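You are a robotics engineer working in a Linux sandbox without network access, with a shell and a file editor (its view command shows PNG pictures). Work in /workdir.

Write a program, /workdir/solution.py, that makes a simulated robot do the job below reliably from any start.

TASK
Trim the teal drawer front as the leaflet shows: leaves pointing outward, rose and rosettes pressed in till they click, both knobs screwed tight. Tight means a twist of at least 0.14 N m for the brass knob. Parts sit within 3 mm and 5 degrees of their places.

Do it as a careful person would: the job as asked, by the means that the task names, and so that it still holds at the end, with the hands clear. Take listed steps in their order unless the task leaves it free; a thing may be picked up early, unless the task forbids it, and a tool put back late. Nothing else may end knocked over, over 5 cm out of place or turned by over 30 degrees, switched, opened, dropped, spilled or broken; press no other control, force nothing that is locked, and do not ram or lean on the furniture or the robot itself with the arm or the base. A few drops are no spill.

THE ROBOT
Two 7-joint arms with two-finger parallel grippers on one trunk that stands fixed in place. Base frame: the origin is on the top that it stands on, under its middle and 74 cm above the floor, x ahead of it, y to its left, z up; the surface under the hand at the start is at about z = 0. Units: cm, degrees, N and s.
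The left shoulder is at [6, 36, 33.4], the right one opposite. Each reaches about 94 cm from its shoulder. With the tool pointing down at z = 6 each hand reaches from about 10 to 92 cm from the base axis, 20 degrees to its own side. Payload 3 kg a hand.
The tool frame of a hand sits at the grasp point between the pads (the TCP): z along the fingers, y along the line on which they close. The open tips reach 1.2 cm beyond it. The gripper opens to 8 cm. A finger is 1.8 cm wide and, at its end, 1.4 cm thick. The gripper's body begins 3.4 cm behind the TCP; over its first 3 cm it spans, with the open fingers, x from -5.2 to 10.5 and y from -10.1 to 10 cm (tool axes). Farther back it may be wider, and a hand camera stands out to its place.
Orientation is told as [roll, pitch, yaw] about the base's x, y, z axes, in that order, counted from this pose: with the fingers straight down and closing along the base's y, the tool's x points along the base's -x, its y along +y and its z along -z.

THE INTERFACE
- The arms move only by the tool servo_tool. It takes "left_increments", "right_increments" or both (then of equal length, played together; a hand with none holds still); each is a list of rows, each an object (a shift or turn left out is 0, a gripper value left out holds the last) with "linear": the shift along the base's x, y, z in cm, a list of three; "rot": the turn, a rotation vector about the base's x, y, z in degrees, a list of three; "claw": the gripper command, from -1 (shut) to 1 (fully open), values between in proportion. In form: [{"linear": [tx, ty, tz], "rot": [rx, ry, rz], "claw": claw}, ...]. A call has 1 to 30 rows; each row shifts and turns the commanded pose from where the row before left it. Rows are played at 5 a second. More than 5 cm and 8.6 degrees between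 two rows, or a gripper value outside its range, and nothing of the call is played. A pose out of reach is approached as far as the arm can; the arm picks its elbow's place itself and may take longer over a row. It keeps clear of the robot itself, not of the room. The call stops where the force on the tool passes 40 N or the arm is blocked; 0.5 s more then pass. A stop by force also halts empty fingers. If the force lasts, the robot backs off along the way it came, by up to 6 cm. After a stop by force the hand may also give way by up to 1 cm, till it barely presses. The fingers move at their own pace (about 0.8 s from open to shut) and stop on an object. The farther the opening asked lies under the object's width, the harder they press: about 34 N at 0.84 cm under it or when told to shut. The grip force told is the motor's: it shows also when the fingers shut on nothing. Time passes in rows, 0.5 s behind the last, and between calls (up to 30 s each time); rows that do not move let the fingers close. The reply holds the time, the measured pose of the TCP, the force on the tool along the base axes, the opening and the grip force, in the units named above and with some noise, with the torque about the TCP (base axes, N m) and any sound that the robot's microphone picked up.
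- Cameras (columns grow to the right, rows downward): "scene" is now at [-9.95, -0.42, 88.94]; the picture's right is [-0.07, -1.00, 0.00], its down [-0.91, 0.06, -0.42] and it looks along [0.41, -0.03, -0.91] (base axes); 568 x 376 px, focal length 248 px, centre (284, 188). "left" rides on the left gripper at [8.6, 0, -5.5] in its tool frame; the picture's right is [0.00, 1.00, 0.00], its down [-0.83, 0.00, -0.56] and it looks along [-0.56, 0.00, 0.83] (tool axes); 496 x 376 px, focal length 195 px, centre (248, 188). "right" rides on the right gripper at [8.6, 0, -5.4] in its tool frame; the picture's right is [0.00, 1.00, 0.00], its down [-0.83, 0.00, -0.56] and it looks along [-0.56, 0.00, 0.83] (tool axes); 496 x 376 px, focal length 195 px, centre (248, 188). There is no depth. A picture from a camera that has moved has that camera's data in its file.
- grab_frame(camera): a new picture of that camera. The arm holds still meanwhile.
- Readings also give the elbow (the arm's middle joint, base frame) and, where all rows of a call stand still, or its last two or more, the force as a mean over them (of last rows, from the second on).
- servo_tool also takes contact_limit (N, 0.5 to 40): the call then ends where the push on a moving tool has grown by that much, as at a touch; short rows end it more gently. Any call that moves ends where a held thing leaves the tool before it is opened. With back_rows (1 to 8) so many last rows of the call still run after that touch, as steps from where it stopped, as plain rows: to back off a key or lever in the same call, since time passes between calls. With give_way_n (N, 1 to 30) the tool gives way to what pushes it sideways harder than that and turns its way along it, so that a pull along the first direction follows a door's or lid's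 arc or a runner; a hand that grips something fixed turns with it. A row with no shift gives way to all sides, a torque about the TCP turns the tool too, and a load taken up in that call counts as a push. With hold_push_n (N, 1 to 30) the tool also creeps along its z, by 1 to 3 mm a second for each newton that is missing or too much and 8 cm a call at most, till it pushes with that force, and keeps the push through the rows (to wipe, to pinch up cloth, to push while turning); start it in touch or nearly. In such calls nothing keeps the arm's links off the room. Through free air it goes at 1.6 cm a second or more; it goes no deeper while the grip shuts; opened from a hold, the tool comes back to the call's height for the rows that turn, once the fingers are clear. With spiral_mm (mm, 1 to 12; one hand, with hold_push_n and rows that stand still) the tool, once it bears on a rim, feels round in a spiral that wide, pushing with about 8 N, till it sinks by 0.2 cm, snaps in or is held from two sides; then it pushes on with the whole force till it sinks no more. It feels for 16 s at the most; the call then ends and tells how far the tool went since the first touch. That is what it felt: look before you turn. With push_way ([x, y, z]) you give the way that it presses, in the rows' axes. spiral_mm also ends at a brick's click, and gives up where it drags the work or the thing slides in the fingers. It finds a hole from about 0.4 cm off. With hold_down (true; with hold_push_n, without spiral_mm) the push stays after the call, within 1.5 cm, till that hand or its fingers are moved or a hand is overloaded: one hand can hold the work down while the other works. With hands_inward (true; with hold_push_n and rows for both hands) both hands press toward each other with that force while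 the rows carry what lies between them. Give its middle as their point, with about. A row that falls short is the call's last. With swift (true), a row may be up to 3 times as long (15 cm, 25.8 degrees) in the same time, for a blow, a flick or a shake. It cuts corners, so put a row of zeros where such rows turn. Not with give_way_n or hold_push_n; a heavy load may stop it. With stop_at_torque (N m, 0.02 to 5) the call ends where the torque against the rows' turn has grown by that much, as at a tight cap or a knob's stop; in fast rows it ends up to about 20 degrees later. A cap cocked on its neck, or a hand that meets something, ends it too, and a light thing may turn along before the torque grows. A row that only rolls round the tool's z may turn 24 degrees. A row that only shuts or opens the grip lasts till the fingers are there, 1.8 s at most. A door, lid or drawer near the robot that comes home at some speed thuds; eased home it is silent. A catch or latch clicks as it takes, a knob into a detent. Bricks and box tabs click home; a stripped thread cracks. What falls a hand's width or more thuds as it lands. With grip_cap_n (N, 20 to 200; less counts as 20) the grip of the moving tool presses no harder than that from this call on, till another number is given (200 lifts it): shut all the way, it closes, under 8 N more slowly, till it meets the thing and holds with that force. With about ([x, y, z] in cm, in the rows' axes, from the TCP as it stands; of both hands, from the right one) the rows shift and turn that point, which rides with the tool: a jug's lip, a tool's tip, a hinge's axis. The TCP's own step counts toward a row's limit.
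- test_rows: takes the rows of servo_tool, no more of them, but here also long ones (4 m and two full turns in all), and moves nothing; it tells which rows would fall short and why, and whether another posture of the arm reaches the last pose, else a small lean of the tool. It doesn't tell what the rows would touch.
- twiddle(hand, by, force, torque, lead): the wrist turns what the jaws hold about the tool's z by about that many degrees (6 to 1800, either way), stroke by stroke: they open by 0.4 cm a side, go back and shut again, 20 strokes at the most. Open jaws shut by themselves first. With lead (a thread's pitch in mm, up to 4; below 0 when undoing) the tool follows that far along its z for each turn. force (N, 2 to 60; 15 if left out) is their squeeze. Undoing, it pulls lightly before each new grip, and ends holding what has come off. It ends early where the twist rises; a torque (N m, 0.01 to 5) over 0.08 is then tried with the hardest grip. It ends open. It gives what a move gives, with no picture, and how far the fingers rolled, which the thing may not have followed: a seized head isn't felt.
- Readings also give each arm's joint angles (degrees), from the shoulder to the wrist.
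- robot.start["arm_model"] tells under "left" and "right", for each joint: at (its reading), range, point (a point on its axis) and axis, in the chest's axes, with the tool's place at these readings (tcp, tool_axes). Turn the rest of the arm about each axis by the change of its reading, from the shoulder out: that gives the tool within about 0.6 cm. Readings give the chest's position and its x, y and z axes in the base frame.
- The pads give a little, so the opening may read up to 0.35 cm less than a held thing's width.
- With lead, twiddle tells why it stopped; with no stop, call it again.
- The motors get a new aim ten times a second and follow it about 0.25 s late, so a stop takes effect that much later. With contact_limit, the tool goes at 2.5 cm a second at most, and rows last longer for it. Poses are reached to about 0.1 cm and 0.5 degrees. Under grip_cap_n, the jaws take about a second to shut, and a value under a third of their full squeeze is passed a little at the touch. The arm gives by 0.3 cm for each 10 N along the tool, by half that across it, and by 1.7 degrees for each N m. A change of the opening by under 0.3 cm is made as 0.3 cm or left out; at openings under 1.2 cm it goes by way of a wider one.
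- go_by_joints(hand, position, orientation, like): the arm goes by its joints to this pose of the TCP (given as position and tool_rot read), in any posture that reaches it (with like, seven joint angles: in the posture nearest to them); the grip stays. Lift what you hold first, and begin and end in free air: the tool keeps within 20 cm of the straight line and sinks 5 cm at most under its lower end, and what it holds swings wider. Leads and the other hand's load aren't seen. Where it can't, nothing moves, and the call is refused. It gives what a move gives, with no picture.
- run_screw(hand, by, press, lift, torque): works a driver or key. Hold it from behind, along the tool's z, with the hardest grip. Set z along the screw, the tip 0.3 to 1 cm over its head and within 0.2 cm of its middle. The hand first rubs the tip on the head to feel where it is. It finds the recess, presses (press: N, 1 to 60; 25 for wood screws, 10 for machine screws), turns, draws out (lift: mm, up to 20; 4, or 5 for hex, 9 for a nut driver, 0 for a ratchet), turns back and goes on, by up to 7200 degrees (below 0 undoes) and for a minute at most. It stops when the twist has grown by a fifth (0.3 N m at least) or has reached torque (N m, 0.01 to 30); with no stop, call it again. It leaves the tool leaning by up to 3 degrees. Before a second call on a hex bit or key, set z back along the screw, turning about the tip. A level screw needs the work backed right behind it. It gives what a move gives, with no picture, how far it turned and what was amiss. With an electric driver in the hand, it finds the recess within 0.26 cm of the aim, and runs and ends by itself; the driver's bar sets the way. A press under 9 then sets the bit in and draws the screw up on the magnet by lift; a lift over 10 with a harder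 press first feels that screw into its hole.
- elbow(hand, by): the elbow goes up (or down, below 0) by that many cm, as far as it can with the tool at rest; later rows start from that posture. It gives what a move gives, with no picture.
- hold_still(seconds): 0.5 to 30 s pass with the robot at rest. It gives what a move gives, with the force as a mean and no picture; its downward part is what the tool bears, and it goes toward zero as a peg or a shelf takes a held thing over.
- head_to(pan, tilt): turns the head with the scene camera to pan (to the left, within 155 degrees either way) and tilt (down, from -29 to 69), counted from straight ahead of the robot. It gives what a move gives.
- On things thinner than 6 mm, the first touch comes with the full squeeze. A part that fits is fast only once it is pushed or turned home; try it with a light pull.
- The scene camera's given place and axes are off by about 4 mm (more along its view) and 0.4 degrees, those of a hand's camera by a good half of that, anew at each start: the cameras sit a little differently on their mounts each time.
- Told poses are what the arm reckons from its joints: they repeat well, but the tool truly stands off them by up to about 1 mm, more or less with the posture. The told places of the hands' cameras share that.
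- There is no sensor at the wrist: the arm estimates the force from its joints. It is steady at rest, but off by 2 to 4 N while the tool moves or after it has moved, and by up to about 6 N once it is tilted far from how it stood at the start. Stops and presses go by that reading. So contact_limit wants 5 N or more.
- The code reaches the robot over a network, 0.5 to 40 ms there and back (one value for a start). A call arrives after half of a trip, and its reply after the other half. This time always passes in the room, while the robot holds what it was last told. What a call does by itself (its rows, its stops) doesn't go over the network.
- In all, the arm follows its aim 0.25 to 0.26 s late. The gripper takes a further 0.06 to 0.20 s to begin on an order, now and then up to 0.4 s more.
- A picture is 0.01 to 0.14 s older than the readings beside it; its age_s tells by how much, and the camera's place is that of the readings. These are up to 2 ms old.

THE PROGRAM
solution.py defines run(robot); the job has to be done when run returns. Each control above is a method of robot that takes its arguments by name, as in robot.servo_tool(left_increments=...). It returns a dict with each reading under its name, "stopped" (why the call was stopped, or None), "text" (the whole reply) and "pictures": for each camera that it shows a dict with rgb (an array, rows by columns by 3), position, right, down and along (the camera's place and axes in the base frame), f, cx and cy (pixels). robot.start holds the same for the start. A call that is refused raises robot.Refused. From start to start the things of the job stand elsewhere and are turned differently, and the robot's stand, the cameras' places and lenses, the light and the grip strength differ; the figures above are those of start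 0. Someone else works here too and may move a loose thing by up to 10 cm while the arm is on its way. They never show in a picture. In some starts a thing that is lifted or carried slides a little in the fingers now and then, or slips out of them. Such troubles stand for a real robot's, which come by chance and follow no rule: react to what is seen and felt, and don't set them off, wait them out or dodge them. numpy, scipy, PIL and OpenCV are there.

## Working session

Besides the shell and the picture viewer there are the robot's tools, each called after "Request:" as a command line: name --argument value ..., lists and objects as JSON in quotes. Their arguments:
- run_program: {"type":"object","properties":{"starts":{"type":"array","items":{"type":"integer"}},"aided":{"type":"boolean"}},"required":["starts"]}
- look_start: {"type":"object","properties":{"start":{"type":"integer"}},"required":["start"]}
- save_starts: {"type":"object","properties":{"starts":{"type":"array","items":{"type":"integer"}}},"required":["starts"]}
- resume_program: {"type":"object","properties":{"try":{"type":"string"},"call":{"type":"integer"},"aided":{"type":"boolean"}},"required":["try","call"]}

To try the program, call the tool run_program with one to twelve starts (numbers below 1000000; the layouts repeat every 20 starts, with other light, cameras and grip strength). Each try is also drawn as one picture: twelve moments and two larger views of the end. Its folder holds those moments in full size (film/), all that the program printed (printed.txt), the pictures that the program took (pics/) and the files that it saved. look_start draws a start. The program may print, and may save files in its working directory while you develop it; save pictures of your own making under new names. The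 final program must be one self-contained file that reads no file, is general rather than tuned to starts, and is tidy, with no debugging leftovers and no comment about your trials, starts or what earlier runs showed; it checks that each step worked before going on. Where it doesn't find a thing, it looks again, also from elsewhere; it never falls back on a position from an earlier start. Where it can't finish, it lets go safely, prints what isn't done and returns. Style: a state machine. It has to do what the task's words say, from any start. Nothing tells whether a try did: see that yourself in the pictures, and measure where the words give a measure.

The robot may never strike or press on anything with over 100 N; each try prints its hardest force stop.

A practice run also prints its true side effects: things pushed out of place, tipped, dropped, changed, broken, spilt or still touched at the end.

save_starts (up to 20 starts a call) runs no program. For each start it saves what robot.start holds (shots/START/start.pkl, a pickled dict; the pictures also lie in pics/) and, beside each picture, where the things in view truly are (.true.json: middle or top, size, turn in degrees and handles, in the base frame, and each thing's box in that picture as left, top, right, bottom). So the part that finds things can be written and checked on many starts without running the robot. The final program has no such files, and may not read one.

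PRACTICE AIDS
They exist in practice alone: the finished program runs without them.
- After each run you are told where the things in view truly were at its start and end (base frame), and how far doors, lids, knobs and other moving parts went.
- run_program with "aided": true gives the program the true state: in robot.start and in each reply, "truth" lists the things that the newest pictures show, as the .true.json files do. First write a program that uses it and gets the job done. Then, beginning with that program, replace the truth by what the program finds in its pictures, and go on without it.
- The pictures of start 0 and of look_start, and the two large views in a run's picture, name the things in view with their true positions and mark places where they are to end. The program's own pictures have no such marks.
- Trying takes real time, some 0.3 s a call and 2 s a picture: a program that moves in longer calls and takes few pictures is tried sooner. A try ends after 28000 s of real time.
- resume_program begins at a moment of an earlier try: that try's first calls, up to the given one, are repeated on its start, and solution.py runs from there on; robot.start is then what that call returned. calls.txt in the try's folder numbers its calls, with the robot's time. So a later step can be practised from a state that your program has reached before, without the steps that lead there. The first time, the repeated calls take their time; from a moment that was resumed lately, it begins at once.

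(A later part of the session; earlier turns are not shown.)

```bash
cd /workdir; cat src/c_vision.py src/c2_parts.py src/c3_lying.py
```

```text
# ---------------------------------------------------------------- seeing

def disc(diameter):
    size = 2 * int(diameter / 2) + 1
    return cv2.getStructuringElement(cv2.MORPH_ELLIPSE, (size, size))


def tints(rgb):
    """Colour measures that shade hardly changes: (warm like wood, green like the front, yellow like brass)."""
    red, green, blue = np.moveaxis(np.log(rgb + 3), -1, 0)
    return red - blue, green - red, green - blue


def camera_pose(picture):
    return Pose(np.array(picture['position'], float),
                np.array([picture['right'], picture['down'], picture['along']], float).T)


class View:
    """A picture with its camera, corrected by the mount's shift and turn; bias are the tints of cast parts in it."""

    def __init__(self, picture, mount=np.zeros(6), bias=np.zeros(3)):
        self.picture, self.bias = picture, bias
        self.camera = camera_pose(picture) @ Pose(mount[:3], turned(mount[3:]))
        self.focal = picture['f']
        self.centre = np.array([picture['cx'], picture['cy']]) - 0.5

    @property
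    def rgb(self):
        return cv2.GaussianBlur(self.picture['rgb'].astype(np.float32), (0, 0), 0.6)

    def project(self, points):
        local = (points - self.camera.p) @ self.camera.R
        return self.centre + self.focal * local[..., :2] / np.maximum(local[..., 2:], 1e-3)

    def shows(self, points):
        return (np.abs(self.project(points) - self.centre) < self.centre).all(-1)

    def rays(self, pixels):
        return np.insert((pixels - self.centre) / self.focal, 2, 1, axis=-1) @ self.camera.R.T

    def plan(self, middle, reach, cell, picture=None):
        """The level plane through middle as seen from above: values, the cells' places, and which are in view."""
        x, y = (np.arange(-r, r, cell) for r in np.broadcast_to(reach, 2))
        places = middle + np.stack(np.meshgrid(x, y, [0.0], indexing='ij'), -1)[:, :, 0]
        pixels = self.project(places).astype(np.float32)
        picture = self.rgb if picture is None else picture
        values = cv2.remap(picture, pixels, None, cv2.INTER_LINEAR, borderMode=cv2.BORDER_REPLICATE)
        return values, places, self.shows(places)


def blobs(mask):
    count, labels, boxes, _ = cv2.connectedComponentsWithStats(mask.astype(np.uint8))
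    for label in range(1, count):
        left, top, wide, high, _ = boxes[label]
        yield np.argwhere(labels[top:top + high, left:left + wide] == label) + [top, left]


def footprint(points):
    """Middle, length, width and heading of the smallest rectangle round points on a level plane."""
    middle, (a, b), angle = cv2.minAreaRect(points[:, :2].astype(np.float32))
    return np.array([*middle, points[0, 2]]), max(a, b), min(a, b), angle if a >= b else angle + 90


def find_front(view):
    """Rough pose of the drawer front, whose y runs along its length, or None."""
    cell = 0.25
    rgb, places, seen = view.plan(np.array([40, 0, FRONT_HEIGHT]), (35, 60), cell)
    green = np.where(seen & (rgb.max(-1) > 25), tints(rgb)[1], 0)
    for level in (0.22, 0.16, 0.3, 0.1):
        for cells in blobs(cv2.morphologyEx((green > level).astype(np.uint8), cv2.MORPH_OPEN, disc(5))):
            middle, length, width, heading = footprint(places[tuple(cells.T)])
            if np.abs([width, length] - FRONT_SIZE).max() < 2.5 and len(cells) * cell ** 2 > 0.6 * length * width:
                return Pose.upright(middle, wrap(heading - 90, 180))
    return None


def find_holes(view, middle, reach, in_front):
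    """Middles of the pin holes that lie fully in view round middle, in the teal front or else in wood."""
    cell = 0.05
    rgb, places, seen = view.plan(middle, reach, cell)
    light = cv2.GaussianBlur(rgb.sum(-1), (0, 0), 1)
    dark = 1 - light / np.maximum(cv2.morphologyEx(light, cv2.MORPH_CLOSE, np.ones((25, 25))), 1)
    warm, green, _ = tints(cv2.GaussianBlur(rgb, (0, 0), 1.5))
    ground = seen & (dark < 0.2) & (green > 0.12 if in_front else warm > 0.3)
    offsets = np.argwhere(disc(25)) - 12
    rim = np.linalg.norm(offsets, axis=1) > 10.5
    holes = []
    for cells in blobs(dark > 0.22):
        around = np.round(cells.mean(0)).astype(int) + offsets
        if not 50 < len(cells) < 330 or around.min() < 0 or (around.max(0) >= dark.shape).any():
            continue
        around = tuple(around.T)
        spread = np.sqrt(np.linalg.eigvalsh(np.cov(cells.T)))
        if spread[0] > 0.62 * spread[1] and ground[around][rim].mean() > 0.93:
            weight = np.clip(dark[around] / dark[around].max() - 0.25, 0, 0.35)
            holes.append(weight @ places[around] / weight.sum())
    return np.reshape(holes, (-1, 3))


def match_holes(holes, front, slack):
    """Pairs (holes seen, their places on the front) that agree best, for a front up to slack away."""
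    pattern = np.insert(HOLES, 2, 0, axis=1)
    offsets = holes[:, None] - front(pattern)
    shifts = offsets[np.linalg.norm(offsets, axis=2) < slack]
    best = np.empty((0, 2), int)
    for shift in sorted(shifts, key=np.linalg.norm):
        pairs = np.argwhere(np.linalg.norm(offsets - shift, axis=2) < 0.25 + 0.25 * slack)
        best = pairs if len(pairs) > len(best) else best
    return holes[best[:, 0]], pattern[best[:, 1]]


def calibrate(pictures, front, level=None):
    """Camera mount and front's pose from pictures of the hole pattern; level is the front's height, if felt."""
    sights = []
    for picture in pictures:
        view = View(picture)
        holes, pattern = match_holes(find_holes(view, front.p, 22, True), front, 2.5)
        if len(holes) < 6:
            raise Trouble('the holes of the front are not in view')
        sights.append((picture, view.project(holes), pattern))

    def misfit(x):
        mount, pose, sways = x[:6], Pose.upright(x[6:9], x[9]), x[10:].reshape(-1, 3)
        errors = [(View(picture, mount).project(pose(pattern) + sway) - pixels).ravel() / 0.25
                  for (picture, pixels, pattern), sway in zip(sights, sways)]
        felt = 0 if level is None else (x[8] - level) / 0.01
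        return np.concatenate(errors + [mount / 0.3, sways.ravel() / 0.03, [felt]])

    x = np.r_[np.zeros(6), front.p, front.yaw, np.zeros(3 * len(sights))]
    x = least_squares(misfit, least_squares(misfit, x).x, loss='soft_l1').x
    if np.median(np.abs(misfit(x))) > 3:
        raise Trouble('the pictures of the front do not agree')
    return x[:6], Pose.upright(x[6:9], x[9])


def track_front(view, front, near):
    """The front's pose corrected by the holes in view, most exactly near a point; None without holes."""
    holes, pattern = match_holes(find_holes(view, front.p, 20, True), front, 0.8)
    if not len(holes):
        return None
    errors = (holes - front(pattern))[:, :2]
    trust = 1 / (0.015 + 0.003 * np.linalg.norm(holes - near, axis=1))

    def misfit(x):
        moved = nudged(front, np.array([x[0], x[1], 0, 0, 0, x[2]]))
        return np.r_[((holes - moved(pattern))[:, :2] * trust[:, None]).ravel(), x / [0.3, 0.3, 0.25]]

    x = least_squares(misfit, np.zeros(3), loss='soft_l1').x
    return nudged(front, np.array([x[0], x[1], 0, 0, 0, x[2]]))


def contrast(view, kind, on_front):
    """A picture whose value rises from a part of this kind to the ground beside it."""
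    warm, green, yellow = tints(view.rgb)
    if on_front:
        return -0.25 * warm if kind is KNOB else 0.7 * green
    return -0.6 * yellow if kind is KNOB else warm


def outline(view, kind, pose):
    """A part's outline in a view: its points in the part's frame, their pixels, and outward normals there."""
    projected = [view.project(pose(piece)).astype(np.float32) for piece in kind.pieces]
    hulls = [cv2.convexHull(pixels, returnPoints=False)[:, 0] for pixels in projected]
    points, normals = [], []
    for piece, pixels, hull in zip(kind.pieces, projected, hulls):
        for a, b in zip(hull, np.roll(hull, -1)):
            edge = pixels[b] - pixels[a]
            length = np.linalg.norm(edge)
            count = int(np.clip(length / 2 + 0.5, 1, 60))
            points.append(piece[a] + np.outer((np.arange(count) + 0.5) / count, piece[b] - piece[a]))
            normals.append(np.tile(edge[::-1] * [1, -1] / length, (count, 1)))
    points, normals = np.vstack(points), np.vstack(normals)
    pixels = view.project(pose(points))
    shown = ((pixels > 3) & (pixels < 2 * view.centre - 3)).all(1)
    for corners, hull in zip(projected, hulls):
        shown &= [cv2.pointPolygonTest(corners[hull], floats(p), False) < 0 for p in pixels + normals]
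    return points[shown], pixels[shown], normals[shown]


def nudged(pose, by):
    """The pose after a shift and a turn (six numbers) in its own frame."""
    return pose @ Pose(by[:3], turned(by[3:]))


def fit_outline(view, kind, pose, picture, freedoms, slack):
    """Moves a part's pose, within the freedoms of nudged, till its outline lies on edges up to slack away.

    Returns the pose and the share of the outline that the picture bears out.
    """
    scale = view.focal / np.linalg.norm(pose.p - view.camera.p)
    basis = np.diag([0.01, 0.01, 0.01, 0.1, 0.1, 0.1])[list(freedoms)]
    for reach in np.maximum(np.array([1, 1, 0.5, 0.25, 0, 0]) * slack * scale, 2.5):
        points, pixels, normals = outline(view, kind, pose)
        if len(points) < 12:
            return pose, 0.0
        steps = np.arange(-reach - 1.5, reach + 1.6, 0.25)
        spots = (pixels[:, None] + steps[:, None] * normals[:, None]).astype(np.float32)
        profiles = cv2.remap(picture, spots, None, cv2.INTER_LINEAR, borderMode=cv2.BORDER_REPLICATE)
        rises = profiles[:, 12:] - profiles[:, :-12]
        offsets = steps[6:-6][np.argmax(rises * (1 - 0.3 * (steps[6:-6] / reach) ** 2), axis=1)]
        strength = np.clip(rises.max(1) / 0.06 - 1, 0, 1)
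        slopes = np.array([((view.project(nudged(pose, b)(points)) - pixels) * normals).sum(1) for b in basis]).T
        slopes = np.column_stack([slopes, np.ones(len(points))])
        x = np.zeros(slopes.shape[1])
        for spread in np.linspace(reach, 0.7, 6):
            weights = strength / (1 + ((offsets - slopes @ x) / spread) ** 2) ** 2
            stiffness = np.diag(np.r_[np.full(len(basis), 0.002), 0.2 * len(points)])
            x = np.linalg.solve((slopes.T * weights) @ slopes + stiffness, slopes.T @ (weights * offsets))
        pose = nudged(pose, x[:-1] @ basis)
    return pose, float(np.mean(strength * (np.abs(offsets - slopes @ x) < 1.3)))


def fit_standing(view, kind, pose, picture, slack=0.6):
    return fit_outline(view, kind, pose, picture, (0, 1) if kind.round else (0, 1, 5), slack)


def guess_parts(view, kinds, middle, picture, levels, waist):
    """Rough parts from the patches of picture, at any of these levels, that have the size of one of the kinds."""
    cell, guesses = 0.1, []
    values, places, seen = view.plan(middle + waist * UP, 20, cell, picture)
    values = np.where(seen, cv2.GaussianBlur(values, (0, 0), 1), -9)
    for level in levels:
        mask = cv2.morphologyEx((values < level).astype(np.uint8), cv2.MORPH_CLOSE, disc(7))
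        for cells in blobs(cv2.morphologyEx(mask, cv2.MORPH_OPEN, disc(5))):
            centre, length, width, heading = footprint(places[tuple(cells.T)])
            for kind in kinds:
                excess = np.array([length - kind.length, width - kind.width])
                if excess.min() > -0.7 and excess.max() < 1.2 and len(cells) * cell ** 2 > 0.5 * length * width:
                    guesses += [(np.abs(excess).sum(), Part(kind, Pose.upright(centre - waist * UP, heading + turn)))
                                for turn in ((0, 180) if kind is LEAF else (0,))]
    kept = []
    for _, part in sorted(guesses, key=lambda guess: guess[0]):
        if not any(part.kind is other.kind and np.linalg.norm(part.pose.p - other.pose.p) < 0.4
                   and (part.kind is not LEAF or abs(wrap(part.pose.yaw - other.pose.yaw)) < 90) for other in kept):
            kept.append(part)
    return kept


def find_parts(view, middle):
    """The parts that stand on wood round middle, at its height."""
    found = []
    for kinds, levels, waist, enough in (((KNOB,), np.arange(-0.5, -0.25, 0.03), 2.5, 0.55),
                                         (CAST_KINDS, np.arange(0.02, 0.62, 0.035), 0.8, 0.7)):
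        picture = contrast(view, kinds[0], False)
        for guess in guess_parts(view, kinds, middle, picture, levels, waist):
            pose, share = fit_standing(view, guess.kind, guess.pose, picture)
            if share > enough:
                found.append((share + 0.02 * guess.kind.length, Part(guess.kind, pose)))
    parts = []
    for _, part in sorted(found, key=lambda fit: -fit[0]):
        if all(other.distance(part.pose.p)[0] > 0.3 for other in parts):
            parts.append(part)
    return parts


# ---------------------------------------------------------------- finding a stray part that lies anyhow

BEARINGS = np.array(list(product(range(-4, 5), repeat=3))) + 0.01
# Rounds of a pose search: points on the part, poses kept, first and last stride, and steps.
ROUGH_SEARCH = ((200, 50, 0.6, 0.15, 12),)
EXACT_SEARCH = ROUGH_SEARCH + ((700, 10, 0.2, 0.05, 10), (1600, 2, 0.1, 0.02, 16))


def cast_tints(view, parts):
    """The tints that the cast parts have in this camera."""
    tops = [part.pose(lathe((0.25, 0.8 * part.kind.height))) for part in parts if part.kind is not KNOB]
    tops = np.reshape(tops, (-1, 3))
    columns, rows = view.project(tops[view.shows(tops)]).round().astype(int).T
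    if not len(rows):
        raise Trouble('no cast part is in view')
    return np.median(np.array(tints(view.rgb))[:, rows, columns], axis=1)


def ramp(values, zero, one):
    return np.clip((values - zero) / (one - zero), -1, 1)


class Skin:
    """Points all over a kind of part, with what a picture should show there and the bearings from which it can."""

    def __init__(self, kind, count):
        self.kind = kind
        density = count / sum(ConvexHull(piece).area for piece in kind.pieces)
        samples = [sample_surface(piece, density) for piece in kind.pieces]
        samples += [sample_surface(pin, 4 * density) for pin in kind.pin_bodies]
        points, normals = (np.vstack(column) for column in zip(*samples))
        walls = np.flatnonzero((np.abs(normals[:, 2]) < 0.1) & (np.abs(points[:, 2] - 0.4) < 0.4) & (kind is not KNOB))
        rims = points[walls] * [1, 1, 0] + np.outer(np.arange(len(walls)) % 2, (0.8 if kind is LEAF else 0.9) * UP)
        self.points, self.normals = np.vstack([points, rims]), np.vstack([normals, normals[walls]])
        self.rim, self.pin = np.arange(len(self.points)) >= len(points), self.points[:, 2] < -0.01
        self.relief = np.select([self.pin, self.points[:, 2] > 0.92], [0, 0.4], -0.4) * (kind is not KNOB)
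        self.grain = unit(np.cross(self.normals, UP) + [1e-3, 0, 0])
        self.weights = np.select([self.rim, self.pin], [1.5 / max(1, len(walls)), 2 / count], 4 / count)
        self.shows = ~np.any([self.meets(piece, BEARINGS) for piece in (*kind.pieces, *kind.pin_bodies)], axis=0)
        self.covers = np.any([self.meets(piece, -BEARINGS) for piece in kind.pieces], axis=0)

    def meets(self, piece, bearings):
        """Whether the ray from each point along each bearing runs through a convex piece."""
        enter, leave = np.full((2, len(self.points), len(bearings)), [[[0.03]], [[np.inf]]], np.float32)
        for *normal, offset in np.unique(ConvexHull(piece).equations.round(3), axis=0):
            slopes = (bearings @ normal + 1e-9).astype(np.float32)
            crossing = -(self.points @ normal + offset + 0.02).astype(np.float32)[:, None] / slopes
            enter = np.where(slopes < 0, np.maximum(enter, crossing), enter)
            leave = np.where(slopes > 0, np.minimum(leave, crossing), leave)
        return enter < leave


class Evidence:
    """What each pixel of a view says, from -1 to 1, about showing a stray part; known parts say nothing."""

    def __init__(self, view, kind, bench):
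        self.view, self.kind, self.bench = view, kind, bench
        rgb = cv2.GaussianBlur(view.rgb, (0, 0), 0.6)
        warm, green, yellow = (tint - bias for tint, bias in zip(tints(rgb), view.bias))
        self.ground = bench.hit(view.camera.p, view.rays(np.stack(np.meshgrid(*map(np.arange, rgb.shape[1::-1])), -1)))
        depth = np.linalg.norm(self.ground - view.camera.p, axis=-1)
        if kind is KNOB:
            gleam = np.minimum(np.minimum(ramp(rgb[..., 1], 190, 220), ramp(np.abs(green - 0.05), 0.09, 0.04)), 0.5)
            close = depth < 35
            top, side = (np.maximum(ramp(yellow - close * more, 0.33, 0.43), gleam) for more in (0.14, 0.24))
            pin = np.minimum(ramp(np.abs(warm + 0.1), 0.25, 0.15), 0.5)
        else:
            table = cv2.dilate((self.ground[..., 2] < 0.5).astype(np.uint8), disc(9))
            pale = ramp(warm + np.where(table, 0.12, 0.25), 0, 0.06)
            top = np.minimum(pale, ramp(warm, 0.15, 0.09))
            side = np.minimum(pale, np.interp(warm, [0.09, 0.18, 0.3, 0.4], [1, 0.3, 0, -1]))
            pin = np.minimum(ramp(warm, 0.15, 0.25), 0.5)
        trust = np.clip(rgb.mean(-1) / 15 - 0.5, 0, 1)
        for part in bench.parts:
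            if view.shows(part.pose.p):
                hull = cv2.convexHull(view.project(part.pose(part.kind.corners)).round().astype(np.int32))
                cv2.fillConvexPoly(trust, hull, 0)
                cv2.polylines(trust, [hull], True, 0, 3)
        self.odds = np.dstack([top * trust, side * trust, pin * trust, depth]).astype(np.float32)
        down, across = np.gradient(np.log(rgb.mean(-1) + 8))
        self.texture = cv2.GaussianBlur(np.dstack([across * across, 2 * across * down, down * down]), (0, 0), 1)

    def discount(self, earlier):
        """Outside the trays, lets nothing count that looked like a part in an earlier view from the same place."""
        before = cv2.dilate(cv2.blur(Evidence(earlier, self.kind, self.bench).odds[..., 0], (2, 2)), disc(3))
        trays = np.abs(self.ground[..., 2] - self.bench.front.p[2] + TRAY_DEPTH) < 0.03
        self.odds[(before > 0.05) & ~trays, :3] = 0
        return self

    def spots(self, height):
        """Places, at a height above the bench, of the pixels that speak for a part."""
        ground = self.ground[cv2.blur(self.odds[..., 0], (3, 3)) > 0.5]
        back = self.view.camera.p - ground
        return ground + back * height / np.maximum(back[:, 2:], height)

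    def support(self, skin, places, turns):
        """How well the picture bears out a part at each of many poses: about 1 at best."""
        inverses = turns.transpose(0, 2, 1)
        points = places[:, None] + skin.points @ inverses
        rays = (self.view.camera.p - places)[:, None] @ turns - skin.points
        ranges = np.sqrt(np.einsum('pnk,pnk->pn', rays, rays))
        bearing = np.arange(len(skin.points)), (np.rint(rays * (4 / ranges[..., None])) @ [81, 9, 1] + 364).astype(int)
        pixels = self.view.project(points).astype(np.float32)
        top, side, pin, depth = np.moveaxis(cv2.remap(self.odds, pixels, None, cv2.INTER_LINEAR), -1, 0)
        uu, uv, vv = np.moveaxis(cv2.remap(self.texture, pixels, None, cv2.INTER_LINEAR), -1, 0)
        u, v = np.moveaxis(self.view.project(points + skin.grain @ inverses) - pixels, -1, 0)
        scale = u * u + v * v + 1
        along = np.abs(uu * u * u + uv * u * v + vv * v * v)
        across = np.sqrt(np.abs(uu + vv - along / scale))
        rough = np.sqrt(np.where(skin.kind.round & (skin.relief > 0), np.abs(uu + vv) * scale, along))
        body = np.where(turns[:, 2] @ skin.normals.T > 0.5, top, side)
        body += skin.relief * ramp(rough, 0.3, 0.48) * (body > 0)
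        odds = np.where(skin.pin, pin - skin.covers[bearing] * side, body)
        odds *= np.maximum(np.einsum('pnk,nk->pn', rays, skin.normals), 0) / ranges
        odds = np.where(skin.rim, across / (across + 0.04) - 0.4, odds)
        return (odds * skin.shows[bearing] * (ranges < depth + 0.5)) @ skin.weights


def distinct(kind, scores, centres, turns):
    """Numbers of the best poses that differ clearly from each other."""
    order = np.argsort(-scores)
    traits = np.hstack([(centres - centres[order[0]]) / 3, 2 * turns[..., 2], turns[..., 0] * (kind is LEAF)])
    return order[np.sort(np.unique(np.rint(traits[order]), axis=0, return_index=True)[1])]


def fit_stray(sights, kind, bench, near, radius, rounds):
    """(support, part) for poses in which a part may lie within radius of a place, the best first."""
    middle, rng = kind.height / 2 * UP, np.random.default_rng(0)
    spots = np.vstack([sight.spots(height) for sight in sights for height in (middle[2], middle[2] + kind.pin_length)])
    spots = spots[np.linalg.norm(spots - near, axis=1) < radius]
    spots = spots[bench.gap(spots) > 0.2]
    if not len(spots):
        return []

    def support(skin, centres, turns):
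        places = centres - turns @ middle
        sunk = -bench.gap(places[:, None] + skin.points[~skin.pin][::len(skin.points) // 60] @ turns.transpose(0, 2, 1))
        level = 0.03 * np.exp(100 * (turns[:, 2, 2] ** 2 - 1))
        seen = np.mean([sight.support(skin, places, turns) for sight in sights], axis=0)
        return seen + level - np.maximum(sunk.max(1) - 0.15, 0)

    spread = [180, 90 if kind.round else 6, 180]
    turns = Rot.from_euler('ZYX', rng.uniform(-1, 1, (6000, 3)) * spread, degrees=True).as_matrix()
    centres = rng.choice(spots, len(turns)) + rng.normal(0, 0.2, (len(turns), 3))
    scores = support(Skin(kind, 120), centres, turns)
    for points, kept, first, last, steps in rounds:
        skin, best = Skin(kind, points), distinct(kind, scores, centres, turns)[:kept]
        centres, turns = centres[best], turns[best]
        for stride in np.geomspace(first, last, steps):
            jumps = rng.normal(0, stride, (16 * len(best), 6)) * rng.integers(2, size=(16 * len(best), 6))
            jumps[::16] = 0
            centres = centres.repeat(16, 0) + jumps[:, :3]
            turns = turns.repeat(16, 0) @ turned(120 * jumps[:, 3:] / [kind.width, kind.length, kind.length])
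            scores = support(skin, centres, turns)
            winners = 16 * np.arange(len(best)) + scores.reshape(-1, 16).argmax(1)
            scores, centres, turns = scores[winners], centres[winners], turns[winners]
    if kind.round:
        level = unit(np.cross(turns[..., 2], UP) + [0, 1e-6, 0])
        turns = np.stack([np.cross(level, turns[..., 2]), level, turns[..., 2]], axis=-1)
    return [(scores[i], Part(kind, Pose(centres[i] - turns[i] @ middle, turns[i]))) for i in np.argsort(-scores)]
```

```bash
cd /workdir; ls dev runs; cat dev/mk.sh dev/mkx.sh dev/dbg.py dev/slip.py dev/p2.py dev/ep.py dev/lib.py dev/data.py
```

```text
dev:
base.py
col2.py
colors.py
consts.py
data.py
dbg.py
drops.py
dry.py
ep.py
exp.py
exp2.py
fits.pkl
g1.py
g2.py
k1.py
k2.py
kin.py
kin2.py
kin3.py
lib.py
mk.sh
mkx.sh
p1.py
p2.py
p3.py
p4.py
pr.sh
s1.py
s2.py
s3.py
s4.py
s5.py
s6.py
s7.py
s8.py
show.py
slip.py
st.py
stats.py
survey.py
t1.py
t2.py
t3.py
t4.py
t5.py
t6.py
t7.py
t8.py
v1.py
v2.py

runs:
002_start2
003_start7
004_start7
005_start0
006_start0
007_start0
008_start0
009_start0
010_start0
011_start1
011_start4
012_start11
012_start13
012_start15
012_start16
012_start19
012_start2
012_start3
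012_start5
012_start8
013_start0
013_start7
014_start20
014_start21
014_start22
014_start23
014_start24
014_start25
014_start26
014_start27
014_start28
014_start29
014_start30
014_start31
015_start7
016_start7
017_start7
018_start1
018_start2
018_start3
018_start4
019_start20
019_start21
019_start22
019_start23
019_start24
019_start25
019_start26
019_start27
020_start1
020_start2
020_start3
020_start4
021_start20
021_start21
021_start22
021_start23
021_start24
021_start25
021_start26
021_start27
cd /workdir; cat src/a_head.py src/a2_parts.py src/b_kin.py src/c_vision.py src/c2_parts.py $(ls src/c3*.py 2>/dev/null) src/d_arm.py src/d2_plan.py src/e_job.py > solution.py
[ "$1" = clean ] || cat dev/dbg.py $2 >> solution.py
python3 -c "import ast;ast.parse(open('/workdir/solution.py').read())"
cd /workdir; cat src/a_head.py src/a2_parts.py src/b_kin.py src/c_vision.py src/c2_parts.py $(ls src/c3*.py 2>/dev/null) src/d_arm.py src/d2_plan.py src/e_job.py dev/dbg.py "$@" > solution.py
python3 -c "import ast;ast.parse(open('/workdir/solution.py').read())"


# ---- development hooks
import pickle, time
_call = Link.call
np.set_printoptions(legacy='1.25', suppress=True)
LOG = open('log.txt', 'w')
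def note(*a):
    print(*a, file=LOG, flush=True)
TAG = ['start']; COUNT = [0, 0]; TRUTH = [None]
def _logged(self, control, **k):
    try:
        r = _call(self, control, **k)
    except self.robot.Refused as e:
        note('   REFUSED', control, e, np.round(k.get('position', 0), 1), np.round(k.get('like', 0))); raise
    COUNT[1] += 1
    if control == 'grab_frame':
        COUNT[0] += 1; name = 'p%03d_%s' % (COUNT[0], TAG[0]); TRUTH[0] = r.get('truth')
        pickle.dump(dict(r, last={a: b for a, b in self.reading.items() if a != 'pictures'}), open(name + '.pkl', 'wb')); note(COUNT[1], '  picture', name)
    else:
        h = k.get('hand') or ('left' if 'left_increments' in k else 'right')
        extra = ' | '.join(l for l in r['text'].split('\n') if not l.startswith(('left', 'right', 'chest', 'head', 'clock')))
        extra = extra.replace("the force on the tool changed by as much as was asked; the commanded pose now lies on the row's line, as far along as the tool got", 'TOUCH')
        note(COUNT[1], '%6.1f' % r['clock'], control[:5], h[0], *r[h + '_position'], '|', *r[h + '_tool_rot'], 'F', *r[h + '_contact_force'], 'g', r[h + '_finger_gap'], r[h + '_finger_force'],
             [round(a) for a in r[h + '_joint angles']] if control == 'go_by_joints' else '', {a: b for a, b in k.items() if a not in ('hand', 'position', 'orientation', 'like') and 'increments' not in a} or '', extra)
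    return r
Link.call = _logged
DATA = []
def truth(kind, near):
    T = [t for t in TRUTH[0] or [] if kind.name.split()[0] in t['name'] and (kind.name != 'rose' or 'rosette' not in t['name'])]
    if not T: return ''
    t = min(T, key=lambda t: np.linalg.norm(np.array(t['centre']) - near))
    return 'TRUTH', t['centre'], t['yaw'], t['tilt'], t['foot_top_z']
_run = run
def run(robot):
    try: _run(robot)
    finally: pickle.dump(DATA, open('data.pkl', 'wb'))
def _traced(name):
    f = getattr(Job, name)
    def g(self):
        if name == 'approach':
            p = self.plan; TAG[0] = p.part.kind.name.split()[0] + str(len(self.bench.seated))
            note('PLAN', TAG[0], p.hold.arm.side, p.start.p.round(2), p.hold.grip.p.round(2), 'yaw', round(wrap((p.start @ p.hold.grip).yaw + 180)), 'lean', round(np.degrees(np.arcsin(-(p.start @ p.hold.grip).R[2, 0]))), 'w', p.hold.width, 'second', p.second and (p.second.width, p.second.grip.p.round(2)), 'seat' if p.to_seat else 'tray', 'inplace' * p.in_place, 'berth', p.berth.p.round(1), 'cpu', round(time.process_time()))
        try: return f(self)
        except Exception as e:
            note('TROUBLE', name, TAG[0], repr(e)); raise
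    g.__name__ = name
    setattr(Job, name, g)
for _n in ('locate', 'calibrate', 'memorise', 'choose', 'approach', 'grasp', 'lift', 'hand_over', 'carry', 'insert', 'fasten', 'release', 'inspect', 'recover', 'search', 'examine', 'review', 'finish'):
    if hasattr(Job, _n): _traced(_n)


# ---- harness: lets parts fall on purpose so that the recovery gets practised
RNG = [None]; DROPPED = set(); CHANCE = {ROSE: .8, LEAF: .75, ROSETTE: .35, LONG: .7, SHORT: .7, KNOB: .85}
_carry, _insert, _approach, _hand_over = Job.carry, Job.insert, Job.approach, Job.hand_over
def carry(self):
    if RNG[0] is None: RNG[0] = np.random.default_rng(int(abs(self.link.robot.start['pictures']['scene']['position'][0]) * 1e4) + SEED)
    rng, plan = RNG[0], self.plan; step = id(self.todo[0]); kind = plan.part.kind
    if step not in DROPPED and plan.to_seat:
        DROPPED.add(step)
        if rng.random() < CHANCE[kind]:
            arm, hold = self.arm, plan.hold
            a, b = arm.pose, hold.hover(kind, plan.berth)
            for _ in range(30):
                at = a.toward(b, rng.uniform(0.15, 1)).shifted([rng.normal() * 2 + 1.5, rng.normal() * 2, rng.uniform(0.5, 2)])
                at = Pose(at.p, turned(rng.normal(size=3) * [9, 9, 9]) @ at.R)
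                if arm.chain.effort(arm.chain.follow(arm.posture, at)) < 10: break
            lead = unit(b.p - a.p) * rng.choice([1.5, 2.5])
            arm.move(at.shifted(-lead), 2.5); arm.load = arm.load[:0]
            arm.servo([{'linear': floats(lead), 'claw': 1.0}, {'linear': floats(lead)}], may_stop=True)
            note('DROP', kind.name, self.bench.front.inverse()(at.p).round(1))
            raise Trouble('dev drop')
    return _carry(self)
def held(self, tag, hold):
    hold.arm.look(); kind = self.plan.part.kind; pose = hold.arm.pose @ hold.grip.inverse()
    c = pose(np.array([-.25 * (kind is LEAF), 0, (kind.height - kind.pin_length) / 2]))
    note(tag, c.round(2), round(pose.yaw), round(np.degrees(np.arccos(min(1, pose.R[2, 2])))), truth(kind, c))
def insert(self):
    if self.plan.part not in self.homes: held(self, 'HELD', self.plan.hold)
    return _insert(self)
def hand_over(self):
    held(self, 'LIFTED', self.plan.hold)
    return _hand_over(self)
def approach(self):
    p = self.plan
    if p.part.kind is KNOB and p.to_seat and id(self.todo[0]) in DROPPED:
        note('SKIP knob'); self.todo.pop(0); self.troubles = 0
        return self.choose
    return _approach(self)
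def fasten(self, f=Job.fasten):
    if self.plan.part.kind is KNOB:
        note('SKIP twiddle'); self.arm.withdraw(4); self.bench.loose.remove(self.plan.part); self.bench.seated.append(self.todo.pop(0))
        return self.choose
    return f(self)
Job.carry, Job.insert, Job.approach, Job.hand_over, Job.fasten = carry, insert, approach, hand_over, fasten
SEED = 1
exec(open('/workdir/dev/s4.py').read().split('def one')[0])
def note(*a): pass
exec(open('/workdir/src/e_job.py').read())
class RR(_R): Refused=KeyError
def one(i):
    r=R[i]; k=KN[r['kind']]; j=Job(RR(0)); b=j.bench; b0=bench_of(F[r['id'][:2]]); b.front=Pose(*r['front'])
    j.homes=b0.loose+[Part(ROSE,b.front@Pose.upright((2,-31,-.6),0))]
    b.loose=list(j.homes); j.reference=[1]; t=time.time()
    while True:
        p=next(p for p in b.loose if p.kind is j.todo[0].kind); b.loose.remove(p)
        if p.kind is k: break
        b.seated.append(j.todo.pop(0))
    s=Part(k,Pose(*OLD[r['id']][1:])); 
    if k.round:
        z=s.pose.R[:,2]; y=unit(np.cross(z,UP)+[0,1e-6,0]); s.pose.R=np.array([np.cross(y,z),y,z]).T
    hit=lambda P: np.linalg.norm(P.pose(P.kind.shell)[:,None]-s.pose(k.shell)[::3],axis=2).min()<.35
    b.seated=[p for p in b.seated if not hit(Part(p.kind,b.front@p.pose))]
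    for p in list(b.loose):
        if hit(p): p.pose=p.pose.shifted(np.array([0,0,-9.]))
    b.loose.append(s); C=[]
    globals()['note']=lambda *a:C.append(a[1])
    try: j.choose()
    except Trouble as e: return '%s %s t%d NONE %.0fs'%(r['id'],k.name[:7],r['target']['tilt'],time.time()-t)
    p=j.plan; T=p.start@p.hold.grip
    txt='%-5s %-7s t%3d %s cost %.1f %s%s %s lean %d roll %d w%.1f'%(r['id'],k.name[:7],r['target']['tilt'],b.front.inverse()(s.centre).round().astype(int),C[0],'seat' if p.to_seat else 'tray',' OTHER' if p.part is not s else '',p.hold.arm.side[0],lean_of(T.R),np.degrees(np.arcsin(T.R[2,1])),p.hold.width)
    h=p.second or p.hold
    txt+=' -> lean %d'%lean_of((p.berth@h.grip).R)+(' RELAY w%.1f'%h.width if p.second else '')
    return txt+' %.0fs'%(time.time()-t)
if __name__=='__main__':
    I=[i for i,r in enumerate(R) if r['target'] and r['views'] and (r['id'] in sys.argv or len(sys.argv)<2 and (r['target']['tilt']>3 or i%4==0))]
    I.sort(key=lambda i:(R[i]['kind'],R[i]['target']['tilt']))
    with Pool(2) as P:
        for t in P.imap(one,I): print(t,flush=True)
import sys,re,glob
for d in sorted(glob.glob('/workdir/runs/'+sys.argv[1])):
    print('==',d.split('/')[-1]); on=False; last=''; n=0
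    for l in open(d+'/log.txt'):
        l=l.rstrip()
        m=re.match(r'(\d+) ',l)
        if m: n=int(m.group(1))
        out=None
        if l.startswith('DROP'): on=True; out='\n[%d] '%n+l
        elif l.startswith('TROUBLE'):
            w=l.split(None,3); t=w[1]+':'+w[3][9:52]
            if 'dev drop' in l: continue
            out=(' !' if on else '\n[%d] REAL %s !'%(n,w[2]))+t+'@%d'%n; on=True
        elif not on: continue
        elif l.startswith('EXAMINED'):
            m=re.match(r"EXAMINED (\d) \[\(([-\d.]+), (\[.*?\]), (\d+)\)",l); t=re.search(r"TRUTH', (\[.*?\]), [-\d.]+, (\d+)",l)
            if m and t:
                e=[round(a-b,1) for a,b in zip(eval(m.group(3)),eval(t.group(1)))]
                out=' | ex%s s%s t%s/%s e%s'%(m.group(1),m.group(2),m.group(4),t.group(2),','.join('%g'%x for x in e))
            else: out=' | ex '+l[9:30]
        elif l.startswith('COST'): last=l[5:]
        elif l.startswith('PLAN'):
            m=re.search(r"lean (-?\d+) w ([\d.]+) second (None|\([\d.]+)",l)
            out=' > %s c%s %s l%s w%s%s'%('seat' if ' seat' in l else 'tray',last,l.split()[2][0],m.group(1),m.group(2),'' if m.group(3)=='None' else ' R'+m.group(3)[1:]); seat=' seat' in l
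        elif l.startswith(('HELD','LIFTED')):
            m=re.match(r"(\w+) \[(.*?)\] (-?\d+) (\d+) \('TRUTH', (\[.*?\]), ([-\d.]+), (\d+)",l)
            if m: out=' %s t%s/%s e%s'%(m.group(1)[0],m.group(4),m.group(7),','.join('%g'%round(float(a)-b,1) for a,b in zip(m.group(2).split(),eval(m.group(5)))))
        elif l.startswith('FEEL'):
            out=' F'+l[5:]
            if abs(float(l[5:]))<=.25: on=False; out+=' OK'
        if out: print(out,end='')
    print()
import pickle,glob,time,sys,os
for _f in ('a_head','a2_parts','b_kin','c_vision','c2_parts','c3_lying','d_arm','d2_plan'):
    if os.path.exists(f'/workdir/src/{_f}.py'): exec(compile(open(f'/workdir/src/{_f}.py').read(),f'/workdir/src/{_f}.py','exec'))
def PK(f): return pickle.load(open(f,'rb'))
def PIC(f): return list(PK(f)['pictures'].values())[0]
SLOTS={LEAF:[(9.6,28.5),(9.6,23.5)],LONG:[(2.5,38.5),(2.5,33.5)],SHORT:[(-1.5,28.5),(-1.5,23.5)],ROSE:[(2,-31)],ROSETTE:[(-5.5,-24),(-5.5,-31),(-5.5,-38),(2,-24)],KNOB:[(9.5,-24),(9.5,-31)]}
def overlay(v,kind,pose,size=300,margin=1.25):
    pts,px,n=outline(v,kind,pose); c=(px.max(0)+px.min(0))/2; r=max(np.ptp(px,axis=0).max()/2*margin+4,20); s=size/2/r
    M=np.array([[-s,0,size/2+s*c[0]],[0,-s,size/2+s*c[1]]])
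    im=cv2.warpAffine(np.clip((v.picture['rgb'][...,::-1]/255.)**.75*255,0,255).astype(np.uint8),M,(size,size),flags=cv2.INTER_CUBIC)
    for p in px@M[:,:2].T+M[:,2]: cv2.circle(im,(int(p[0]+.5),int(p[1]+.5)),1,(0,0,255),-1)
    return im
def sheet(ims,cols,out='v/a.png'):
    ims=list(ims)
    while len(ims)%cols: ims.append(ims[0]*0)
    cv2.imwrite(out,np.vstack([np.hstack(ims[i:i+cols]) for i in range(0,len(ims),cols)]))
KINDS=CAST_KINDS+(KNOB,)
class _R:
    def __init__(s,n): s.start=PK(f'/workdir/shots/{n}/start.pkl')
def rig(n=0,xy=(26,-2.5)):
    b=Bench(); b.front=Pose.upright((*xy,3.3),0); l=Link(_R(n)); A=[Arm(l,s,b) for s in HANDS]
    for a,o in (A,A[::-1]): a.chain.obstacles=[MAST]+o.chain.limbs(o.rest_posture)
    return b,A
def lean_of(R): return round(float(np.degrees(np.arcsin(-R[2,0]))))
exec(open('/workdir/dev/lib.py').read())
KN={k.name:k for k in KINDS}
def unpack(p):
    v=View(p[0]); v.camera=Pose(*p[1]); return v
def records(pattern='runs/019_start*'):
    out=[]
    for d in sorted(glob.glob('/workdir/'+pattern)):
        D=PK(d+'/data.pkl')
        for i,r in enumerate(D):
            if r['what']=='drop': r['id']=d[-2:]+'.%d'%i; r['ref']=D[0]['views']; out.append(r)
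    return out
def bench_of(r):
    b=Bench(); b.front=Pose(*r['front']); b.loose=[Part(KN[n],Pose(p,R)) for n,p,R in r['parts']]; return b
def crop(v,c,r,size=200,draw=None):
    px=v.project(np.array(c,float)); s=size/2/(r*v.focal/np.linalg.norm(v.camera.p-c))
    M=np.array([[-s,0,size/2+s*px[0]],[0,-s,size/2+s*px[1]]])
    im=cv2.warpAffine(v.picture['rgb'][...,::-1],M,(size,size),flags=cv2.INTER_CUBIC)
    if draw is not None:
        for pts,col in draw:
            for p in pts@M[:,:2].T+M[:,2]: cv2.circle(im,(int(p[0]+.5),int(p[1]+.5)),0,col,-1)
    return im
def strip(r,size=190,draw=None,text=''):
    k=KN[r['kind']]; ims=[]
    for i in range(4):
        if i<len(r['views']):
            v=unpack(r['views'][i]); ims.append(crop(v,r['target']['centre'],k.length/2+1.6,size,draw and draw(v)))
        else: ims.append(np.zeros((size,size,3),np.uint8))
    cv2.putText(ims[0],r['id']+' t%d '%r['target']['tilt']+text,(3,14),0,.45,(0,0,255),1)
    return np.hstack(ims)
_T={}
def biased(r,p,first):
    v=unpack(p); key=r['id'][:2]
    if key not in _T: _T[key]=[(camera_pose(x[0]).inverse()@Pose(*x[1]),cast_tints(unpack(x),bench_of(first).parts)) for x in r['ref']]
    m=camera_pose(p[0]).inverse()@Pose(*p[1])
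    v.bias=min(_T[key],key=lambda t:np.linalg.norm(t[0].p-m.p))[1]; return v
def tilt_of(p): return np.degrees(np.arccos(np.clip(p.R[2,2],-1,1)))
def centre_of(k,p): return p(np.array([-.25*(k is LEAF),0,(k.height-k.pin_length)/2]))
```

```bash
cd /workdir; export OMP_NUM_THREADS=1 OPENBLAS_NUM_THREADS=1; cat dev/v2.py; sed -n '1,/def one/p' dev/s4.py; cat dev/p4.py; timeout 500 python3 dev/p2.py 2>&1 | tail -80
```

```text
exec(open('/workdir/dev/data.py').read())
import re
def views_at(run,n):
    """the examine pictures that follow call n, and the truth"""
    pics=[]; k=0
    for l in open(f'/workdir/runs/{run}/log.txt'):
        m=re.match(r'(\d+) ',l)
        if m: k=int(m.group(1))
        if k<n: continue
        m=re.search(r'picture (p\d+_\w+)',l)
        if m: pics.append(m.group(1))
        if l.startswith('FOUND'): pics=[]
        if l.startswith('EXAMINED'):
            t=re.search(r"TRUTH', (\[.*?\])",l); return [f'/workdir/runs/{run}/{p}.pkl' for p in pics],np.array(eval(t.group(1)))
if __name__=='__main__':
    rows=[]
    for a in sys.argv[2:]:
        s,n=a.split(':'); f,c=views_at(sys.argv[1]+'_start'+s,int(n))
        ims=[crop(View(PIC(x)),c,6,200) for x in f[:3]]; ims+=[ims[0]*0]*(3-len(ims))
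        cv2.putText(ims[0],a,(3,14),0,.5,(0,0,255),1); rows.append(np.hstack(ims))
    sheet(rows,2)
exec(open('/workdir/dev/data.py').read())
from multiprocessing import Pool
cv2.setNumThreads(1)
R=records(); F={}
for r in R: F.setdefault(r['id'][:2],r)
OLD=PK('/workdir/dev/fits.pkl') if os.path.exists('/workdir/dev/fits.pkl') else {}
def bench_full(r):
    b=bench_of(r)
    for q in R:
        if q['id'][:2]==r['id'][:2] and int(q['id'][3:])<int(r['id'][3:]) and q['id'] in OLD:
            p,Rr=OLD[q['id']][1:]; b.loose.append(Part(KN[q['kind']],Pose(p,Rr)))
    return b
def one(i):
src=open('/workdir/dev/p2.py').read().split("if __name__")[0]
exec(src)
def dbg(self,part,berths,leans):
    holds=self.holds(part.kind,part.pose,self.arms,leans)
    print(part.pose.R.round(2))
    for c,plan in islice(ranked(self.picking(cost,part,start,hold) for cost,hold,start in holds),16):
        T=plan.start@plan.hold.grip
        other=[a for a in self.arms if a is not plan.hold.arm]
        res=[]
        for cost,hold,_ in self.holds(part.kind,berths[0],other,(0,15,-15,25,-25)):
            c2,h=self.fitted(part,hold,berths[0]); res.append((round(cost+c2+20*self.clash(plan.hold,h),1),round(self.clash(plan.hold,h),2),lean_of((berths[0]@h.grip).R),round(h.width,1)))
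        print('%.1f'%c,plan.hold.arm.side,'w%.1f'%plan.hold.width,'lean',lean_of(T.R),plan.hold.grip.p.round(1),plan.hold.grip.R[:,0].round(1),[tuple(map(float,r)) for r in sorted(res)[:2]])
    return iter(())
Planner.relayed=dbg
print(one([r['id'] for r in R].index(sys.argv[1])))
21.12 knob    t  0 [ 18 -29   1] cost 5.0 tray r lean 10 roll 0 w3.0 -> lean 9 6s
25.10 knob    t  0 [-4 -7  2] cost 4.3 tray l lean 0 roll 0 w3.0 -> lean -4 1s
27.10 knob    t  0 [  6 -23   2] cost 4.1 tray l lean 0 roll 0 w3.0 -> lean 0 1s
24.11 knob    t 78 [ 15 -29   0] cost 8.2 tray r lean -44 roll 0 w3.0 -> lean 35 30s
26.8  knob    t 78 [-13  11  -2] cost 14.1 tray r lean 0 roll 0 w3.0 -> lean 0 21s
27.9  knob    t 78 [ 14 -27   0] cost 14.4 tray r lean -37 roll 0 w3.0 -> lean 41 28s
22.10 knob    t153 [11 -5  0] cost 7.9 tray l lean 28 roll 0 w3.0 -> lean 0 RELAY w3.0 1s
20.12 knob    t180 [ 12 -19   0] cost 6.3 tray r lean 0 roll 0 w3.0 -> lean 0 RELAY w3.0 3s
20.13 knob    t180 [ 15 -29   0] cost 6.5 tray r lean 0 roll -1 w3.0 -> lean 0 RELAY w3.0 2s
23.12 knob    t180 [  7 -34   1] cost 6.5 tray r lean 0 roll -1 w3.0 -> lean 0 RELAY w3.0 3s
25.2  leaf    t  0 [13 19  0] cost 1.7 seat l lean 0 roll 0 w2.3 -> lean 0 0s
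20.2  leaf    t 39 [5 6 1] cost 8.4 tray r lean -37 roll 0 w4.9 -> lean -1 4s
23.2  leaf    t 39 [-3 12  1] cost 8.8 tray r lean 28 roll 0 w4.9 -> lean -8 4s
21.2  leaf    t 90 [ 13 -11  -1] cost 12.0 tray r lean 0 roll 2 w1.1 -> lean 25 RELAY w4.9 7s
22.3  leaf    t180 [16 23 -1] cost 9.8 tray l lean 0 roll 0 w2.3 -> lean 0 RELAY w4.9 6s
27.2  leaf    t180 [17 26 -1] cost 9.3 tray l lean 0 roll -1 w2.3 -> lean 0 RELAY w4.9 6s
26.4  long mo t  6 [13 30  0] cost 1.2 seat l lean 0 roll -1 w1.4 -> lean -5 0s
23.7  long mo t 13 [-8 23 -1] cost 8.1 tray r lean 10 roll -7 w1.4 -> lean 22 17s
21.8  long mo t 64 [ 3 22  0] cost 10.3 tray l lean 0 roll 0 w1.6 -> lean 0 RELAY w1.4 55s
25.6  long mo t 90 [ 7 27  0] cost 9.7 tray r lean 0 roll 2 w1.4 -> lean 0 RELAY w1.4 38s
27.5  long mo t 90 [-18   2  -3] cost 10.0 tray r lean 0 roll 4 w1.4 -> lean 0 RELAY w1.4 11s
21.7  long mo t 91 [-11  19  -1] cost 9.8 tray r lean 0 roll 1 w1.4 -> lean 0 RELAY w1.4 21s
20.8  long mo t130 [11 39  0] cost 9.1 tray l lean 0 roll 0 w1.6 -> lean 0 RELAY w1.4 83s
24.7  long mo t130 [-1 20 -1] cost 15.9 tray r lean 0 roll 0 w-1.3 -> lean 0 24s
25.7  long mo t130 [ 2 16  1] cost 9.3 tray l lean 0 roll 0 w1.6 -> lean 0 RELAY w1.4 70s
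27.6  long mo t130 [ 0 27  0] cost 9.5 tray r lean 0 roll 0 w1.6 -> lean 0 RELAY w1.4 11s
22.7  long mo t133 [ 6 20 -1] cost 14.6 tray l lean -30 roll 0 w1.6 -> lean 0 RELAY w1.4 8s
22.8  long mo t180 [ 0 31  0] cost 8.8 tray l lean 0 roll 0 w1.4 -> lean 0 RELAY w1.4 3s
23.8  long mo t180 [ 5 34  0] cost 8.2 tray l lean 0 roll 0 w1.4 -> lean 0 RELAY w1.4 13s
20.1  rose    t  0 [  2 -12   2] cost 0.4 seat l lean 0 roll 0 w4.6 -> lean -1 0s
23.1  rose    t  0 [  2 -15   2] cost 0.4 seat l lean 0 roll 0 w4.6 -> lean -1 1s
21.1  rose    t 21 [  8 -14   2] cost 6.6 tray l lean 0 roll -10 w4.6 -> lean -20 132s
24.1  rose    t129 [  2 -19   1] cost 7.3 tray l lean -10 roll 0 w4.6 -> lean 0 RELAY w4.6 20s
22.1  rose    t136 [ 11 -28   1] cost 9.3 tray l lean 0 roll 0 w4.6 -> lean -25 RELAY w4.6 20s
25.1  rose    t143 [-10 -24   0] cost 6.8 tray l lean 0 roll 0 w4.6 -> lean 0 RELAY w4.6 7s
26.1  rose    t144 [  7 -29   1] cost 7.2 tray l lean 0 roll 0 w4.6 -> lean 0 RELAY w4.6 9s
27.1  rose    t144 [ -3 -25   1] cost 7.1 tray l lean 0 roll 0 w4.6 -> lean 0 RELAY w4.6 10s
20.5  rosette t  0 [  2 -24   0] cost 0.7 seat l lean 0 roll 0 w3.0 -> lean 0 5s
21.4  rosette t  0 [ -6 -24   0] cost 3.0 seat l lean 8 roll 0 w3.0 -> lean 10 43s
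21.3  rosette t 31 [-4  5  2] cost 7.1 tray l lean 0 roll 0 w3.0 -> lean -30 105s
22.4  rosette t 31 [ -3 -11   1] cost 6.1 tray l lean 20 roll 0 w3.0 -> lean -8 102s
24.6  rosette t 31 [ -5 -24   0] cost 2.0 seat l lean 0 roll 0 w3.0 -> lean 3 26s
```

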